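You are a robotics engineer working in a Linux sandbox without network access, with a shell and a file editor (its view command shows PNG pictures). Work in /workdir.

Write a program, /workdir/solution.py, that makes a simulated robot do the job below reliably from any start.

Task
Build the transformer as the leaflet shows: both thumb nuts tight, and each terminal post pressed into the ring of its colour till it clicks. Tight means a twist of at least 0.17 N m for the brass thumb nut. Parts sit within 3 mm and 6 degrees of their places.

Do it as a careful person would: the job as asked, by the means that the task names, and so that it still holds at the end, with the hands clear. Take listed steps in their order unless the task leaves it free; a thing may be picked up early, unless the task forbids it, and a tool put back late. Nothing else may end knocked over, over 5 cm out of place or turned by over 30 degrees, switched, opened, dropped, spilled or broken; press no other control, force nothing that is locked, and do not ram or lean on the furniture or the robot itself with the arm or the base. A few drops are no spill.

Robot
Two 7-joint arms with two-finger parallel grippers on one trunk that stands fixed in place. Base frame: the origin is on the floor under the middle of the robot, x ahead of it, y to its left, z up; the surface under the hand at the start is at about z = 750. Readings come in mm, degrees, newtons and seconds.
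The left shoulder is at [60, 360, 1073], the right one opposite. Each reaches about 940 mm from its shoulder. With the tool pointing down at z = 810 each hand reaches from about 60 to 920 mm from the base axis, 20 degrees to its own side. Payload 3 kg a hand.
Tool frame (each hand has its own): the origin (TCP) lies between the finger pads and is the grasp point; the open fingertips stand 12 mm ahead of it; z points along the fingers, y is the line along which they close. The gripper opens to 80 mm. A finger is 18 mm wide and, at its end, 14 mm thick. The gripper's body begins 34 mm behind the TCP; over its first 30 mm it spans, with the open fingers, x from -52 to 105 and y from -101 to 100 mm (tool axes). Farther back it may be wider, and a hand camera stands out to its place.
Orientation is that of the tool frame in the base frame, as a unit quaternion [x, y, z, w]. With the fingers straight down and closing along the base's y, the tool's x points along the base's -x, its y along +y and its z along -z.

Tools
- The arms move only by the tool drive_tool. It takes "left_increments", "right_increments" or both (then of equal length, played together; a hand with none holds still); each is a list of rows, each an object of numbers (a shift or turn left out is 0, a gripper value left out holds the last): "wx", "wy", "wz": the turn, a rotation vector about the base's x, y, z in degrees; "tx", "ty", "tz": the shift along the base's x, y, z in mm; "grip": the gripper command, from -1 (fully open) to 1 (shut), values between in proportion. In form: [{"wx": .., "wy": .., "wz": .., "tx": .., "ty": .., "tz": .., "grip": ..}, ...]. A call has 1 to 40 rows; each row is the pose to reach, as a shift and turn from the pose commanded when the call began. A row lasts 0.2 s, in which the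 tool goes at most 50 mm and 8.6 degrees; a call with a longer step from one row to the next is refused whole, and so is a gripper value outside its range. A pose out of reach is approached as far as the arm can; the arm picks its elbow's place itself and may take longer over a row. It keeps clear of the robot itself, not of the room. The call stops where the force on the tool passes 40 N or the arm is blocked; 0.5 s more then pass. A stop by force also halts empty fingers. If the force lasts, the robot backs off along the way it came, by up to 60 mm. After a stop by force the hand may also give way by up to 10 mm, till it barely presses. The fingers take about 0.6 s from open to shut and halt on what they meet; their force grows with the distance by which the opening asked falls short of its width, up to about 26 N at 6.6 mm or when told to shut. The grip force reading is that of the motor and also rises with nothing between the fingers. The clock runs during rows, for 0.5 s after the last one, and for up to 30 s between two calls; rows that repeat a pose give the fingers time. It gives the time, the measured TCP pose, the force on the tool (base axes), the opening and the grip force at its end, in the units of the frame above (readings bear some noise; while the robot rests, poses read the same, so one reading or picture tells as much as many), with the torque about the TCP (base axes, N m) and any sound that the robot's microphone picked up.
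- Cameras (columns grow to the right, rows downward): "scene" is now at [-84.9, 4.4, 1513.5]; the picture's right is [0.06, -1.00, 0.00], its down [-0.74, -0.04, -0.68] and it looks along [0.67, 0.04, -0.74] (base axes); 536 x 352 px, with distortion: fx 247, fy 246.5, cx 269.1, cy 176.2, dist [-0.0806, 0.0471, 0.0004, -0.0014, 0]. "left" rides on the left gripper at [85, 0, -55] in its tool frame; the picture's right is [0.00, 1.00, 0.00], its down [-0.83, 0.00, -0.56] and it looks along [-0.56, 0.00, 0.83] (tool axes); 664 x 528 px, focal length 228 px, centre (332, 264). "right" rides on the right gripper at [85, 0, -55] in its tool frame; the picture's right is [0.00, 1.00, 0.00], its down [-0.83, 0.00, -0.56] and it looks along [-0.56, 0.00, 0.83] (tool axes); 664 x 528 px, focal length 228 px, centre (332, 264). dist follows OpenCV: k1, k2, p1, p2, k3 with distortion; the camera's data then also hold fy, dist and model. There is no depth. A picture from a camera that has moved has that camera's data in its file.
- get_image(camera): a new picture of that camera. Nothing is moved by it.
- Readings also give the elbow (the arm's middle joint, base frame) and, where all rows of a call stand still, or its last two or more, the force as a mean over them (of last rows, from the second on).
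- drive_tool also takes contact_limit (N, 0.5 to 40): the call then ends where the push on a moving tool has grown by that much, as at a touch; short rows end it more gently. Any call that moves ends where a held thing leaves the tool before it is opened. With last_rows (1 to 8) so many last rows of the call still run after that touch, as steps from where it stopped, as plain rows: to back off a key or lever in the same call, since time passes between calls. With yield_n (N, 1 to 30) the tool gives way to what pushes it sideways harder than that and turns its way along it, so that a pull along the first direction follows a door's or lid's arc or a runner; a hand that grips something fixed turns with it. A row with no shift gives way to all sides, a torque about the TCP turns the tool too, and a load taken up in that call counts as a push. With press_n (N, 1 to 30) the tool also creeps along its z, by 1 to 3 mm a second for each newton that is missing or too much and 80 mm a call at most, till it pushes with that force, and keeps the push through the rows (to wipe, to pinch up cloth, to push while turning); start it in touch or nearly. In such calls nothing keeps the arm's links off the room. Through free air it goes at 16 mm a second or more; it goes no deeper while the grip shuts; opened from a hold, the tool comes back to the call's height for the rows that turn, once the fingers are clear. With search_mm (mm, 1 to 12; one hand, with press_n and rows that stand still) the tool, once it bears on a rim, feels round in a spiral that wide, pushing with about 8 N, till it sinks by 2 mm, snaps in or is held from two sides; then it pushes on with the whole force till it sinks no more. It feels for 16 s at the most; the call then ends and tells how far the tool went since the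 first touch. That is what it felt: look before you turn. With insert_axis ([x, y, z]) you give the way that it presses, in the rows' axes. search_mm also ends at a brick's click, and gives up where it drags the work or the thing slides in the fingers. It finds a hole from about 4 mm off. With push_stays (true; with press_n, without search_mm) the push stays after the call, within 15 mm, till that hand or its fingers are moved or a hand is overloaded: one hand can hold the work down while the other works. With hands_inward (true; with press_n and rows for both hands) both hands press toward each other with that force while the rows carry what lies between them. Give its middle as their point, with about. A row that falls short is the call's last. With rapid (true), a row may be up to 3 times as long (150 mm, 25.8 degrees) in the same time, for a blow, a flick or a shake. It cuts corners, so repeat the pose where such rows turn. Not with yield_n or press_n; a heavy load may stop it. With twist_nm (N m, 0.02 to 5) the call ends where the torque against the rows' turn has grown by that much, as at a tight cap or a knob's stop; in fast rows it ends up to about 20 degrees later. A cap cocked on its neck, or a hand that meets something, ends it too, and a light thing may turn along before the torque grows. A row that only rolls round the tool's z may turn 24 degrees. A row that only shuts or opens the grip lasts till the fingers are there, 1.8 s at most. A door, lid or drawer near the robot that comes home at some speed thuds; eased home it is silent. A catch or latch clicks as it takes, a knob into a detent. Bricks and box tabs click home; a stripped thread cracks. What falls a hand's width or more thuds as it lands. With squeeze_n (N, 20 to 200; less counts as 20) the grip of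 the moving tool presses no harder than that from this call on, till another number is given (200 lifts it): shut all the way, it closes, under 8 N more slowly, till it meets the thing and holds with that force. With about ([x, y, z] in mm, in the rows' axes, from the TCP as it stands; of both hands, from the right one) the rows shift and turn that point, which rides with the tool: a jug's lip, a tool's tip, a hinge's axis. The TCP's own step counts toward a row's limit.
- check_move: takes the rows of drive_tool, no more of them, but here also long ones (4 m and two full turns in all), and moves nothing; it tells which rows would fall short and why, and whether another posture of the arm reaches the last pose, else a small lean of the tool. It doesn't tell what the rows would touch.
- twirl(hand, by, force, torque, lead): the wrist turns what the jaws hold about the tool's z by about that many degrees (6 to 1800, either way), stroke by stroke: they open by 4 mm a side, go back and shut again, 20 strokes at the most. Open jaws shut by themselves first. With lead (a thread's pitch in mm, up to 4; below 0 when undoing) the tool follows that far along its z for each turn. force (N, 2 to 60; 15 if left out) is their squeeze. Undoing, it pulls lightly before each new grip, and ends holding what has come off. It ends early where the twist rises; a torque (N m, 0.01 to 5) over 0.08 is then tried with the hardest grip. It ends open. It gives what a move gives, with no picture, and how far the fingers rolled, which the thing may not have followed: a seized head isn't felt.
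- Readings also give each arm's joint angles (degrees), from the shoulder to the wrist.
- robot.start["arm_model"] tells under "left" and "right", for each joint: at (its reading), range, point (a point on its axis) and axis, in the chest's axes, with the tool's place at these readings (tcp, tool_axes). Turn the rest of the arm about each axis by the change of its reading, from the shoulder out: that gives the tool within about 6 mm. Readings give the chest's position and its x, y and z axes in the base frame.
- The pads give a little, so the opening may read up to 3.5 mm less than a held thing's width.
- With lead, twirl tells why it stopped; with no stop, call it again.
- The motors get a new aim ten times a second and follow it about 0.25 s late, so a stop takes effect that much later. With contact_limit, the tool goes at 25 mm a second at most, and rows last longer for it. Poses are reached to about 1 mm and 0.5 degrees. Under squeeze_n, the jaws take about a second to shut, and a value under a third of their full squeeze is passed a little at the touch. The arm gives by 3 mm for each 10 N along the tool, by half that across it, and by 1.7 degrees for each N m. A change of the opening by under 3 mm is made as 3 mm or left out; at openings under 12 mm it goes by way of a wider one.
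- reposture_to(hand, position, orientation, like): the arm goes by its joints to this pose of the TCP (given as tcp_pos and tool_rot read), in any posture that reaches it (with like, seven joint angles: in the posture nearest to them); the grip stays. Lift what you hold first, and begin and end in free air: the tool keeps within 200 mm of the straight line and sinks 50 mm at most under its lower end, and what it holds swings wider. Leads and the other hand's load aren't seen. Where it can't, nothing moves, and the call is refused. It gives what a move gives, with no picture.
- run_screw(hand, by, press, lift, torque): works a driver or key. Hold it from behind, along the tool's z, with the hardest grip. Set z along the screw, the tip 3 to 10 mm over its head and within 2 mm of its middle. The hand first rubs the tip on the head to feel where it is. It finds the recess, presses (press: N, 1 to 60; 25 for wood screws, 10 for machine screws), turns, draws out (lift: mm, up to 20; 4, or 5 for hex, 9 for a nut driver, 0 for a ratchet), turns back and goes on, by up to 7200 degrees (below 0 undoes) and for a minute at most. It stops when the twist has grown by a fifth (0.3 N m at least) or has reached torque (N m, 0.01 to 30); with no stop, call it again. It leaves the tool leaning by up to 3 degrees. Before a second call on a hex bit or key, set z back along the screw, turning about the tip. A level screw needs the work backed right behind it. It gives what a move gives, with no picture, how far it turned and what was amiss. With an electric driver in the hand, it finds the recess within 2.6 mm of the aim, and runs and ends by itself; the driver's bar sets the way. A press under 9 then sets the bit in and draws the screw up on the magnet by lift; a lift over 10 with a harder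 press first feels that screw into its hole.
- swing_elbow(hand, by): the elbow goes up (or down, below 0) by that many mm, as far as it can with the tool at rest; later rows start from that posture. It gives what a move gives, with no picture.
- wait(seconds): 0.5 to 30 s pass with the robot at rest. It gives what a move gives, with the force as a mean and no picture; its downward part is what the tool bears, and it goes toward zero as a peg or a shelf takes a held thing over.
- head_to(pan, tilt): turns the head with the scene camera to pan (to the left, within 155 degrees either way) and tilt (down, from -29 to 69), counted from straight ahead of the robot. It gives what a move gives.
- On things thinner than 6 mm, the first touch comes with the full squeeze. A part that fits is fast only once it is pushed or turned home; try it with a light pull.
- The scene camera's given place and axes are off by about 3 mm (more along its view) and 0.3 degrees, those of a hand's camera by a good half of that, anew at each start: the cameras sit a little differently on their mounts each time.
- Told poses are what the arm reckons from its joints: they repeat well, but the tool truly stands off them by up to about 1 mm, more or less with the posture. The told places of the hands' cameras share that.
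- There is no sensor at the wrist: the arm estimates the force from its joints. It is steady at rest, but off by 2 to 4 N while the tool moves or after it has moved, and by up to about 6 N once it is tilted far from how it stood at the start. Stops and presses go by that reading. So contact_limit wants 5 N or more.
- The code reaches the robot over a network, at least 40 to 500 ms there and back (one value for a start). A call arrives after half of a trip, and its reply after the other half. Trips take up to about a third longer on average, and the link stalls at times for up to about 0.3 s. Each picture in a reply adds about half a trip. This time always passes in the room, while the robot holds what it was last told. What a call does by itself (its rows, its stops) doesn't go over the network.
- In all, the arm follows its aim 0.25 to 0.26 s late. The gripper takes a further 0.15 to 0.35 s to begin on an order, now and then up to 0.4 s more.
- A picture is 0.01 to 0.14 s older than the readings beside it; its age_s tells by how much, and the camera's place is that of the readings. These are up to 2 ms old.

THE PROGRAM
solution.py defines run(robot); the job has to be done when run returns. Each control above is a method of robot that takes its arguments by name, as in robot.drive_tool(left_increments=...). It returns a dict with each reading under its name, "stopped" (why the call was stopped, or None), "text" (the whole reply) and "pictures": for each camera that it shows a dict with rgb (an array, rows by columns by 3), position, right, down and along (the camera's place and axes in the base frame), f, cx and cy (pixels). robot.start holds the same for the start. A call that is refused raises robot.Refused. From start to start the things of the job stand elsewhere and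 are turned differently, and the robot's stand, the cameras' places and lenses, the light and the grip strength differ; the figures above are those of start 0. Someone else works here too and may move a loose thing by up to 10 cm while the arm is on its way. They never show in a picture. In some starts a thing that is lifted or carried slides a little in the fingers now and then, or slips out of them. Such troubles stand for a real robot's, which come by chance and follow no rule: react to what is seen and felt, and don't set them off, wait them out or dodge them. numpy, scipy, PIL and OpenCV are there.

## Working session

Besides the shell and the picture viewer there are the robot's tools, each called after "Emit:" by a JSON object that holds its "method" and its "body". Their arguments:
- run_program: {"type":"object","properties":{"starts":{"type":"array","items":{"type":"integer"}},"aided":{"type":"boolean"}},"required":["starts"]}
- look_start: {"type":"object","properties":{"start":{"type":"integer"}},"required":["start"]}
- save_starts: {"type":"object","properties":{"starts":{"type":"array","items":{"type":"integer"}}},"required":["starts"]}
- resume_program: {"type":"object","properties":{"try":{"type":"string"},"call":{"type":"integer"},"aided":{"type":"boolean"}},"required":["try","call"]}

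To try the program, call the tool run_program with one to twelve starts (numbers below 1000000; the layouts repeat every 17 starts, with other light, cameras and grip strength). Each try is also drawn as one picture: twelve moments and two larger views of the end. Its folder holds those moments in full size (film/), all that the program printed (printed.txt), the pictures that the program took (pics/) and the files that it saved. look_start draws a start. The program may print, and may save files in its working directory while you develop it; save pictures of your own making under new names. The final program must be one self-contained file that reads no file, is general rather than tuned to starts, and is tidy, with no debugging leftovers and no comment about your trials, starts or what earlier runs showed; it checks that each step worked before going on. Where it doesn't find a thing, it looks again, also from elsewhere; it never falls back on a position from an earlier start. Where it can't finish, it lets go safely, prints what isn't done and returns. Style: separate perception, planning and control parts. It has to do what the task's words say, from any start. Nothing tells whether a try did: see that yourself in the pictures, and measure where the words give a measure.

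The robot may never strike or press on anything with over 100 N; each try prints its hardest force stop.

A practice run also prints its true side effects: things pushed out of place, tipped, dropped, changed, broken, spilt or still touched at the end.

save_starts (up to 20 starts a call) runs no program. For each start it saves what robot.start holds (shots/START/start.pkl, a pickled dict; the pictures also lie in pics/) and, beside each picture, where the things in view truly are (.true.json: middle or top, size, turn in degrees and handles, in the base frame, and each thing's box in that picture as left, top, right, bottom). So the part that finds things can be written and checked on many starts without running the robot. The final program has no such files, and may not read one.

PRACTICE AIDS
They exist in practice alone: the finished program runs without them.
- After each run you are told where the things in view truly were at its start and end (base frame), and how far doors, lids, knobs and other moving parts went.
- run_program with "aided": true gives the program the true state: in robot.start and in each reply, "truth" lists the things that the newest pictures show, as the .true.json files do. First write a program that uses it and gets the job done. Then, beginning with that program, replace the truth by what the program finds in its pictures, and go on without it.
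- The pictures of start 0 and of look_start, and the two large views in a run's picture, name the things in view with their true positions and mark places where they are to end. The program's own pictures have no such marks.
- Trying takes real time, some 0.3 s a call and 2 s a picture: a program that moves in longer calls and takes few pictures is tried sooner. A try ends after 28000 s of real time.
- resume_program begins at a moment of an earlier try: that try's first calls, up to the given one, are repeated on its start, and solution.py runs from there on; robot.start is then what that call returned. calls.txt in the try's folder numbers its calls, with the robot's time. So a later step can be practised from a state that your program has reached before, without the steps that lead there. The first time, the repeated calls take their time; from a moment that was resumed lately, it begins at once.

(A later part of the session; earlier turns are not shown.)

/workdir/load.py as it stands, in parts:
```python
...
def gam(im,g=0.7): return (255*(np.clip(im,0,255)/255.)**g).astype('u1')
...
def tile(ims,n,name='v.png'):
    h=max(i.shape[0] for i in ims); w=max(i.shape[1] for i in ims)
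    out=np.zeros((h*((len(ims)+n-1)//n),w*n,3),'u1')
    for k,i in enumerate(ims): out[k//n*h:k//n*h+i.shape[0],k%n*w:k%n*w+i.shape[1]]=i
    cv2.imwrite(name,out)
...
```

```bash
cd /workdir && cat xs.py xcommon.py x3.py t7.py t12.py common.py; ls runs; ls runs/005_start0 runs/005_start0/pics | head -50
```

```text
import pickle
def run(robot):
    arms={n:Arm(robot,n) for n in('left','right')}; out=[]
    def snap(a,tag):
        p=robot.get_image(camera=a.name)['pictures'][a.name]
        out.append((a.name,dict(tag=tag,pictures={a.name:p},read={a.name+'_opening':a.opening})))
    for a in arms.values():
        a.move(pose((450,a.side*400,1050),hand_down(180)))
    for a in arms.values():
        snap(a,'fing')
        for x,y in ((500,380),(760,380),(740,110),(500,110)) if a.side>0 else ((500,-440),(760,-440),(740,-160),(500,-160)):
            a.move(pose((x,y,980),hand_down(180))); snap(a,'survey')
        a.move(pose((450,a.side*400,1050),hand_down(180)))
    pickle.dump(out,open('shots.pkl','wb'))
np.set_printoptions(precision=2,suppress=True,linewidth=170)
def st(a,tag='',ref=None):
    p=a.tool[:3,3]-(0 if ref is None else ref[:3,3])
    extra=[l[:90] for l in a.reply['text'].split('\n') if not re.match(r'(left|right|chest|head|time|stopped)',l)]
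    print(tag,'t',a.reply['time'],p,'F',a.force,'M',a.reply[a.name+'_moment'],'op',a.opening,(a.reply['stopped'] or '')[15:75],*extra)
def setup(robot):
    A={n:Arm(robot,n) for n in('left','right')}
    for a in A.values():
        a.move(pose((450,a.side*400,1050),hand_down(180)))
        a.mount,s=calibrate_camera(a.look())
    return A
def pick(a,kind,x,y,yaw,hy,z,op,zb=750,off=0):
    T=flat(x,y,zb,yaw); R=hand_down(hy)
    a.move(pose((*a.aim[:2,3],940),a.aim[:3,:3]),pose((x,y,940),R),pose((x,y,820),R),opening=op)
    T,s=refine(SHAPES[kind],T,[a.look()],(2,2,.7,.01,.01,2))
    G=pose((*T[:2,3],z),hand_down(hy+wrap(heading(T[:,0])-yaw)*(kind not in('nut','sleeve'))))
    a.move(G,step=20); a.set_opening(0); H=inverse(a.tool)@T; H[1,3]=0
    a.move(raised(G,60),step=20)
    v=a.look(); T2,s2=refine(SHAPES[kind],v.tool@H,[v],(2,.3,1,.3,1,.5),pivot=v.tool)
    H2=inverse(v.tool)@T2
    print(kind,round(s,2),round(s2,2),'H',H[:3,3],H2[:3,3],to_rotvec(H2[:3,:3]@H[:3,:3].T),a.opening)
    H[:3,3]=H2[:3,3]
    a.move(raised(G,940-z))
    return H
def put(a,kind,H,C,x,ztop,zend,hy,op,sym=90,bulk=()):
    goal=lambda z:min((C@flat(x,0,z,k*sym)@inverse(H) for k in range(360//sym)),key=lambda g:abs(wrap(heading(g[:,0])-hy)))
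    a.move(pose((*goal(0)[:2,3],940),hand_down(hy)))
    C,s=refine(CORE,C,[a.look()],(2,2,1,.1,.1,1),others=[(SHAPES[kind],a.tool@H)]+[(SHAPES[k],C@f) for k,f in bulk])
    off=a.settle(goal(ztop+2.5)); st(a,f'{kind} core {s:.2f} {C[:3,3]} {heading(C[:,0]):.2f} hover',goal(ztop))
    if a.move(shifted(goal(ztop-7),off),step=1.5,contact_limit=8):
        st(a,'   blocked',goal(ztop))
        if kind=='nut': return C
        a.drive([a.aim]*2,press_n=8,search_mm=2); st(a,'search',goal(ztop))
    if kind=='nut': st(a,'   free',goal(ztop)); return C
    g=goal(zend); g[2,3]=max(g[2,3],C[2,3]+92.2-34+3)
    a.move(g,step=3,contact_limit=10); st(a,'   down',goal(zend))
    a.set_opening(op); a.move(pose((*a.aim[:2,3],940),a.aim[:3,:3]),step=20)
    return C
def run(robot):
    A=setup(robot); a=A['left']; C=flat(648,70,750,-90); bulk=[]
    for kind,x,y,yaw,z,sx,zend in(('spacer',519,54,163,764,-1,28),('spacer',552,155,72,764,1,28),('copper coil',440,293,-12,774,-1,38),('copper coil',561,286,-32,774,1,38),
         ('spacer',604,451,80,764,-1,62),('spacer',703,446,32,764,1,62),('taped coil',468,374,-138,770,-1,72),('taped coil',465,172,-140,770,1,72)):
        hy=-sx*90; hp=hy+wrap(yaw-hy,90)
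        if sx>0: hp=wrap(yaw-225,90)+225
        else: hp=wrap(yaw-135,90)+135
        a.move(pose(a.aim[:3,3],hand_down(180)))
        H=pick(a,kind,x,y,yaw,hp,z,64)
        a.move(pose(a.aim[:3,3],hand_down(180)))
        C=put(a,kind,H,C,sx*35,92.2,zend,hy,60,bulk=bulk); bulk.append((kind,flat(sx*35,0,zend,0)))
    a.move(pose(a.aim[:3,3],hand_down(180)))
    H=pick(a,'yoke',765,194,93,93,766,40)
    C=put(a,'yoke',H,C,0,141,92.2,90,36,180,bulk); bulk.append(('yoke',flat(0,0,92.2,0)))
    a.move(pose((450,400,1050),hand_down(180)))
    a=A['right']
    for x,y,sx in((585,-148,-1),(531,-223,1)):
        H=pick(a,'sleeve',x,y,0,180,765,36)
        C=put(a,'sleeve',H,C,sx*76,141,108.2,180,30,bulk=bulk); bulk.append(('sleeve',flat(sx*76,0,108.2,0)))
    H=pick(a,'board',708,-162,-91,-91,772,60,zb=762)
    C=put(a,'board',H,C,0,141,122.2,-90,60,180,bulk); bulk.append(('board',flat(0,0,122.2,0)))
    a.move(pose(a.aim[:3,3],hand_down(180)))
    H=pick(a,'nut',425,-211,0,180,765,40)
    C=put(a,'nut',H,C,76,141,130.2,180,30,bulk=bulk); a.look()
    for k in range(2):
        a._read(robot.twirl(hand='right',by=720,force=15,torque=0.2,lead=1)); st(a,'twirl',C); print(a.reply['stopped']); a.look()
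from load import *
from common import truth
def survey(run,tags=('survey',)):
    S=shots(run); out=[]
    for h in('left','right'):
        m=calibrate_camera([View(p,op) for c,tag,p,op,o in S if c==h and tag=='fing'][0])[0]
        out+=[View(p,op,m) for c,tag,p,op,o in S if c==h and tag in tags]
    return out
def startviews(s):
    st=pickle.load(open(f'shots/{s}/start.pkl','rb')); out=[]
    for h in('left','right'):
        p=st['pictures'][h]; op=st[h+'_opening']; m,sup=calibrate_camera(View(p,op)); out.append(View(p,op,m))
    return out
def tint(v):
    X,Y=np.meshgrid(np.arange(380,850,6.),np.arange(-450,400,6.)); P=np.stack([X,Y,0*X+750],-1)
    px=v.project(P); ok=v.shows(px); L=np.log(v.smooth+4); L=L-np.median(v.sample(px,L)[ok],0)
    return np.stack([L[...,0]-L[...,1],L[...,2]-L[...,1],L.mean(2)],-1).astype('f4'),px[ok]
NAMES={'green spacer':'spacer','bare copper coil':'copper coil','taped coil':'taped coil','core yoke':'yoke','porcelain sleeve':'sleeve','brass thumb nut':'nut','terminal board':'board','transformer core':'core'}
if __name__=='__main__':
    D={}
    for s in range(17):
        V=startviews(s)+(survey(f'005_start{s}') if s in(0,2,5,9,10,11) else [])
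        for v in V:
            F,px=tint(v); D.setdefault('wood',[]).append(v.sample(px[None,::20],F)[0])
            for t in truth(s):
                k=NAMES.get(t['name'],t['name']); T=flat(*t['centre'][:2],t['foot_top_z'][1],t['yaw'])
                if k in('spacer','copper coil','taped coil'): P=circle(0,0,0,19).points
                elif k=='yoke': P=line((-60,0,0),(60,0,0),24).points
                elif k=='sleeve': P=circle(0,0,0,6.6).points
                elif k=='nut': P=circle(0,0,0,7.5).points
                elif k=='board': P=line((-60,17,0),(60,17,0),24).points
                elif k=='core': P=np.vstack([line((-80,y,-135),(80,y,-135),12).points for y in(-38,38)])
                else: P=circle(0,0,-2,2).points
                P=apply(T,P); px=v.project(P)
                if v.shows(px).all() and norm(P[0,:2]-v.eye[:2])<0.7*(v.eye[2]-750): 
                    D.setdefault(k,[]).append(v.sample(px[None],F)[0])
                    if k=='board':
                        for c,x in SOCKET_X.items(): D.setdefault(c,[]).append(v.sample(v.project(apply(T,circle(x,0,0,7).points))[None],F)[0])
    for k,d in D.items():
        m=np.array([np.median(x,0) for x in d]); a=np.vstack(d)
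        print(f'{k:22s}',len(d),np.median(m,0),'lo',m.min(0),'hi',m.max(0),'px',np.percentile(a,10,0),np.percentile(a,90,0))
from t7 import *
import time,os
KN={k.name:k for k in KIT}
class FakeBench:
    def __init__(s,foot,y0):
        P=[(foot+h*LEAFLET_LEAN,y,750+h) for y in np.arange(y0-215,y0+216,8) for h in np.arange(0,270,12)]
        P+=[(foot+h*LEAFLET_LEAN+d,y,750+h) for y in(y0-215,y0+215) for h in np.arange(0,270,12) for d in np.arange(0,170-h*.62,10)]
        s.points=np.array(P,float)
    def room_at(s,p): return min(430-p[1],p[0]-320)
FAKE={1:(940,70),3:(938,-94),4:(940,20),6:(848,-130),7:(848,-70),8:(840,47),12:(842,-147),13:(880,15),14:(890,10),15:(840,-130),16:(890,-30)}
def world_of(s):
    W=World()
    if s in FAKE:
        for t in truth(s):
            k=KN[NAMES.get(t['name'],t['name'].replace(' terminal',''))]
            th=[x for x in W.of_kind(k) if x.frame is None][0]; th.rest=k.rests[0]; th.frame=flat(*t['centre'][:2],750,t['yaw'])@th.rest.pose
        W.move_core(W.core.frame); W.bench=FakeBench(*FAKE[s])
        r=W.of_kind(RACK)[0]; r.rest=RACK.rests[0]; r.frame=flat(W.board.middle[0]-72,W.board.middle[1]-10,750,-90)
        W.fixtures.append(Thing(BLOCK,W.board.base,BLOCK.rests[0]))
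    else:
        f=f'/tmp/w{s}.pkl'
        if not os.path.exists(f):
            W.survey(survey(f'005_start{s}')); pickle.dump(([t.frame for t in W.things],W.bench),open(f,'wb')); W=World()
        fr,W.bench=pickle.load(open(f,'rb'))
        for t,x in zip(W.things,fr): t.frame,t.rest=x,t.kind.rests[0]
        W.fixtures.append(Thing(BLOCK,W.board.base,BLOCK.rests[0]))
    return W
def simulate(W):
    out=[]
    seats=leaflet_seats()+[Seat(POSTS[c],x,8,18) for c,x in zip(POST_COLOURS,SOCKET_X)]
    for seat in seats:
        c=[t for t in W.of_kind(seat.kind) if t.seat is None and t.frame is not None]
        if not c: continue
        txt=seat.kind.name[:3]+':'; t0=time.time()
        for k in range(7):
            p=next_move(W,c,seat,{})
            if not p: txt+='NONE'; break
            txt+='' if p.thing in c else '!'+p.thing.kind.name[:3]; c=[p.thing] if p.thing in c else c; g=p.grip; sd='LR'[p.side<0]; d=(f'l{g.lean:.0f}' if g.lean else '')+(f's{g.skew:.0f}' if g.skew else '')+(f'a{g.along:.0f}' if g.along else '')+(f'r{g.roll:.0f}' if g.roll else '')+(f'g{g.gap:.0f}' if g.gap<7 else '')
            if p.spot is not None: txt+=f'{sd}{d}>'; p.thing.frame=p.spot@p.thing.rest.pose
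            elif p.trail: txt+=f'{sd}{d}~{len(p.trail)*15}>'; p.thing.frame=p.trail[-1][1]@p.thing.rest.pose
            else:
                txt+=f'{sd}{d}'+(f'({p.cost:.0f})' if p.cost>25 else ''); W.build_in(p.thing,W.support(seat)@flat(seat.x,0,seat.height,0)); break
        out.append(txt+(f'[{time.time()-t0:.0f}s]' if time.time()-t0>3 else ''))
    return ' '.join(o for o in out if not re.fullmatch(r'...:[LR](l-15|l-50)?(>[LR](l-50)?)?',o))
if __name__=='__main__':
    for s in map(int,sys.argv[1:]): print(s,simulate(world_of(s)),flush=True)
import numpy as np, cv2, pickle, json
def proj(pic,P):
    P=np.asarray(P,float); d=P-np.asarray(pic['position'])
    x=d@np.asarray(pic['right']); y=d@np.asarray(pic['down']); z=d@np.asarray(pic['along'])
    x=x/z;y=y/z
    if 'dist' in pic:
        k1,k2,p1,p2,k3=pic['dist']; r2=x*x+y*y; k=1+k1*r2+k2*r2*r2+k3*r2**3
        x,y=x*k+2*p1*x*y+p2*(r2+2*x*x), y*k+p1*(r2+2*y*y)+2*p2*x*y
    return np.stack([pic['f']*x+pic['cx'],pic.get('fy',pic['f'])*y+pic['cy']],-1),z
def ortho(pic,x0,x1,y0,y1,z,res):
    # rows: x decreasing ; cols: y decreasing
    xs=np.arange(x1,x0,-res); ys=np.arange(y1,y0,-res)
    X,Y=np.meshgrid(xs,ys,indexing='ij')
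    uv,d=proj(pic,np.stack([X,Y,np.full_like(X,z)],-1))
    uv[d<1]=-99
    return cv2.remap(pic['rgb'],uv[...,0].astype('f4'),uv[...,1].astype('f4'),cv2.INTER_CUBIC)
def truth(s):
    T={}
    for c in ['scene','left','right']:
        for t in json.load(open(f'shots/{s}/pics/000_{c}.true.json'))['things']:
            T[(t['name'],tuple(t['centre']))]=t
    return list(T.values())
def plane(pic,o,a,b,ra,rb,res=0.4,grid=20):
    A,B=np.meshgrid(np.arange(*ra,res),np.arange(*rb,res))
    uv,d=proj(pic,np.array(o)+A[...,None]*np.array(a)+B[...,None]*np.array(b)); uv-=0.5
    im=cv2.remap(pic['rgb'][:,:,::-1].copy(),uv[...,0].astype('f4'),uv[...,1].astype('f4'),cv2.INTER_CUBIC)
    if grid:
      for x in range(int(np.ceil(ra[0]/grid)*grid),int(ra[1]),grid):
        for y in range(int(np.ceil(rb[0]/grid)*grid),int(rb[1]),grid):
            cv2.circle(im,(int(round((x-ra[0])/res)),int(round((y-rb[0])/res))),1,(0,0,255) if x and y else (255,255,0),-1)
    return im
def gam(im,g=0.7): return (255*(im/255.)**g).astype('u1')
002_start1
003_start0
004_start0
005_start0
005_start10
005_start11
005_start2
005_start5
005_start9
006_start0
007_start0
008_start0
009_start0
010_start0
011_start1
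011_start12
011_start13
011_start14
011_start15
011_start16
011_start3
011_start4
011_start6
011_start7
011_start8
runs/005_start0:
calls.txt
film
film.png
pics
printed.txt
shots.pkl
solution.py

runs/005_start0/pics:
000_left.json
000_left.png
000_right.json
000_right.png
000_scene.json
000_scene.png
005_left.json
005_left.png
007_left.json
007_left.png
009_left.json
009_left.png
012_left.json
012_left.png
014_left.json
014_left.png
016_left.json
016_left.png
019_left.json
019_left.png
021_left.json
021_left.png
024_left.json
024_left.png
026_left.json
026_left.png
030_left.json
030_left.png
034_right.json
034_right.png
036_right.json
036_right.png
038_right.json
038_right.png
041_right.json
041_right.png
043_right.json
043_right.png
045_right.json
045_right.png
```

View /workdir/start0/pics/000_scene.png

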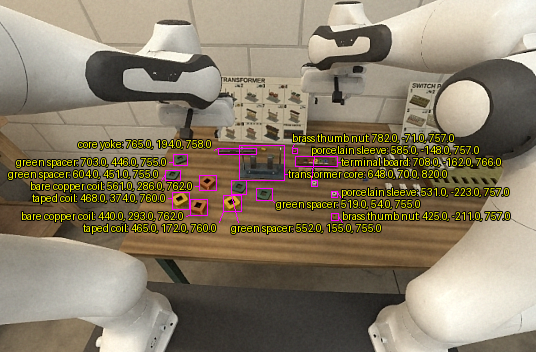

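```bash
cd /workdir && python3 -c "
from load import *
a=[gam(cv2.imread(f'runs/005_start0/pics/{n}.png'))[::-1,::-1] for n in('014_left','016_left','041_right','043_right')]
tile(a,2)
"; cat runs/010_start0/printed.txt | tail -30; cat runs/005_start0/calls.txt | head -60
```

```text
   down t 213.3 [ 0.76 -0.83  0.04] F [-0.8 -1.5  0.3] M [0.1, -0.18, -0.06] op 49.3  stops so far: 1, the hardest at 40 N
taped coil 0.93 0.87 H [ 1.27  0.   20.99] [ 1.27 -0.19 20.61] [0.11 0.15 0.15] 49.8
taped coil core 0.76 [647.56  70.68 749.75] -89.87 hover t 242.6 [0.28 0.08 4.22] F [-0.3  2.5  2.5] M [0.09, -0.06, -0.23] op 49.6  stops so far: 1, the hardest at 40 N
   blocked t 244.2 [0.28 0.08 2.92] F [-0.1  1.  -1.9] M [0.03, 0.03, -0.21] op 49.6 4 (left hand): the force on the tool changed by as much as w stops so far: 1, the hardest at 40 N
search t 263.1 [  0.28   1.48 -15.28] F [-0.47 -0.58  5.38] M [0.13, -0.01, -0.07] op 49.6  the left tool went since the first touch: [-0.1, 1.2, -0.4] stops so far: 1, the hardest at 40 N
   down t 264.2 [0.7  1.67 4.52] F [-0.5 -1.6 13.4] M [0.11, 0.15, -0.17] op 49.6  stops so far: 1, the hardest at 40 N
taped coil 0.91 0.79 H [ 1.41  0.   16.65] [ 1.56  0.09 16.06] [ 0.12 -0.   -0.42] 49.8
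taped coil core 0.82 [648.02  71.14 748.83] -90.08 hover t 295.7 [-0.06  0.29 -0.53] F [-0.9 -2.   0.4] M [-0.08, -0.22, -0.13] op 49.8  stops so far: 1, the hardest at 40 N
   down t 299.5 [-0.47 -0.14 -2.33] F [-0.4 -5.9  1.8] M [-0.06, -0.23, -0.14] op 49.8  stops so far: 1, the hardest at 40 N
yoke 0.88 0.66 H [-2.69  0.   14.33] [-2.8   0.19 13.59] [ 0.01 -0.2  -0.46] 21.9
yoke core 0.85 [647.65  70.14 748.62] -89.97 hover t 328.9 [ 0.38  0.24 -0.22] F [-2.1 -1.1 -2.8] M [0.17, -0.3, -0.14] op 21.9  stops so far: 1, the hardest at 40 N
   blocked t 330.4 [ 0.28  0.24 -0.22] F [-1.3 -1.  -4.2] M [-0.05, -0.29, -0.09] op 21.9 4 (left hand): the force on the tool changed by as much as w stops so far: 1, the hardest at 40 N
search t 334.3 [-0.62 -0.06 -8.22] F [-2.31 -0.69  1.17] M [0.08, -0.17, -0.23] op 21.9 2 (left hand): it sank and bears again, or is held from two  the left tool went since the first touch: [-1.0, -0.3, -8.1] stops so far: 1, the hardest at 40 N
   down t 335.7 [-0.62 -0.13 40.48] F [-1.5 -1.1 -3. ] M [-0.06, -0.17, -0.18] op 21.9 3 (left hand): the force on the tool changed by as much as w stops so far: 1, the hardest at 40 N
sleeve 0.93 0.65 H [-0.28  0.   15.89] [-0.77  0.02 15.54] [-0.    0.91 -0.  ] 19.2
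sleeve core 0.66 [648.26  70.39 750.73] -90.03 hover t 355.6 [ 0.21 -0.04 14.52] F [-1.6 -2.6 18. ] M [0.05, 0.12, -0.09] op 19.2  stops so far: 1, the hardest at 40 N
   down t 360.2 [ 0.1  -0.19  0.52] F [1.3 0.7 1.1] M [-0.15, 0.08, -0.03] op 19.2  stops so far: 1, the hardest at 40 N
sleeve 0.87 0.71 H [ 0.38  0.   16.11] [-0.37  0.01 15.94] [-0.    0.82  0.  ] 18.0
sleeve core 0.69 [648.5   70.14 750.7 ] -90.04 hover t 380.3 [ 0.09 -0.3   3.12] F [1.7 0.8 0.9] M [-0.1, 0.23, -0.17] op 18.0  stops so far: 1, the hardest at 40 N
   down t 384.9 [-0.13 -0.13  1.62] F [1.2 0.8 2.3] M [-0.11, 0.17, -0.03] op 18.0  stops so far: 1, the hardest at 40 N
board 0.82 0.81 H [ 0.29  0.   16.28] [-0.13  0.07 15.85] [-0.01  0.11  0.1 ] 47.3
board core 0.00 [648.5   70.14 750.7 ] -90.04 hover t 402.5 [0.17 0.05 3.55] F [0.5 1.3 0.3] M [-0.3, 0.02, 0.0] op 47.3  stops so far: 1, the hardest at 40 N
   down t 406.1 [0.07 0.13 1.55] F [0.3 0.6 1.3] M [-0.26, 0.06, -0.04] op 47.3  stops so far: 1, the hardest at 40 N
nut 0.92 0.54 H [-0.11  0.   15.16] [ 0.61 -0.02 15.4 ] [ 0.01 -0.23 -0.  ] 24.1
nut core 0.79 [648.31  70.39 750.34] -90.11 hover t 430.8 [-0.03 -0.27  2.76] F [2.2 0.2 0.4] M [-0.05, 0.06, -0.05] op 24.1  stops so far: 1, the hardest at 40 N
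   blocked t 433.2 [ 0.37 -0.17 -2.34] F [2.1 0.7 0.9] M [-0.18, 0.03, 0.01] op 23.6 7 (right hand): the force on the tool changed by as much as  stops so far: 1, the hardest at 40 N
twirl t 484.2 [  0.09 -75.79 152.66] F [0.24 1.07 0.87] M [-0.13, -0.03, -0.13] op 37.7  stops so far: 1, the hardest at 40 N fingers rolled: 720.0 strokes: 6
None
twirl t 535.7 [ -0.81 -76.09 150.86] F [0.37 1.04 0.02] M [-0.13, -0.1, -0.19] op 37.7  stops so far: 1, the hardest at 40 N fingers rolled: 720.0 strokes: 6
None
1 1.6 s drive_tool
2 3.9 s drive_tool
3 5.4 s drive_tool
4 5.6 s get_image
5 7.6 s drive_tool
6 7.8 s get_image
7 9.8 s drive_tool
8 10.0 s get_image
9 11.6 s drive_tool
10 11.8 s get_image
11 13.8 s drive_tool
12 13.9 s get_image
13 15.9 s drive_tool
14 16.1 s get_image
15 18.1 s drive_tool
16 18.3 s get_image
17 20.7 s drive_tool
18 20.9 s get_image
19 23.3 s drive_tool
20 23.5 s get_image
21 27.3 s drive_tool
22 27.5 s get_image
23 30.1 s drive_tool
24 31.1 s drive_tool
25 31.3 s get_image
26 33.9 s drive_tool
27 35.6 s drive_tool
28 35.8 s get_image
29 37.8 s drive_tool
30 37.9 s get_image
31 39.9 s drive_tool
32 40.1 s get_image
33 41.9 s drive_tool
34 42.0 s get_image
35 44.2 s drive_tool
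36 44.4 s get_image
37 46.4 s drive_tool
38 46.6 s get_image
39 48.8 s drive_tool
40 49.0 s get_image
41 52.2 s drive_tool
42 52.4 s get_image
43 54.8 s drive_tool
44 55.0 s get_image
45 58.8 s drive_tool
46 58.9 s get_image
47 61.5 s drive_tool
48 62.6 s drive_tool
49 62.8 s get_image
50 66.0 s drive_tool
51 68.9 s drive_tool
52 69.1 s get_image
```

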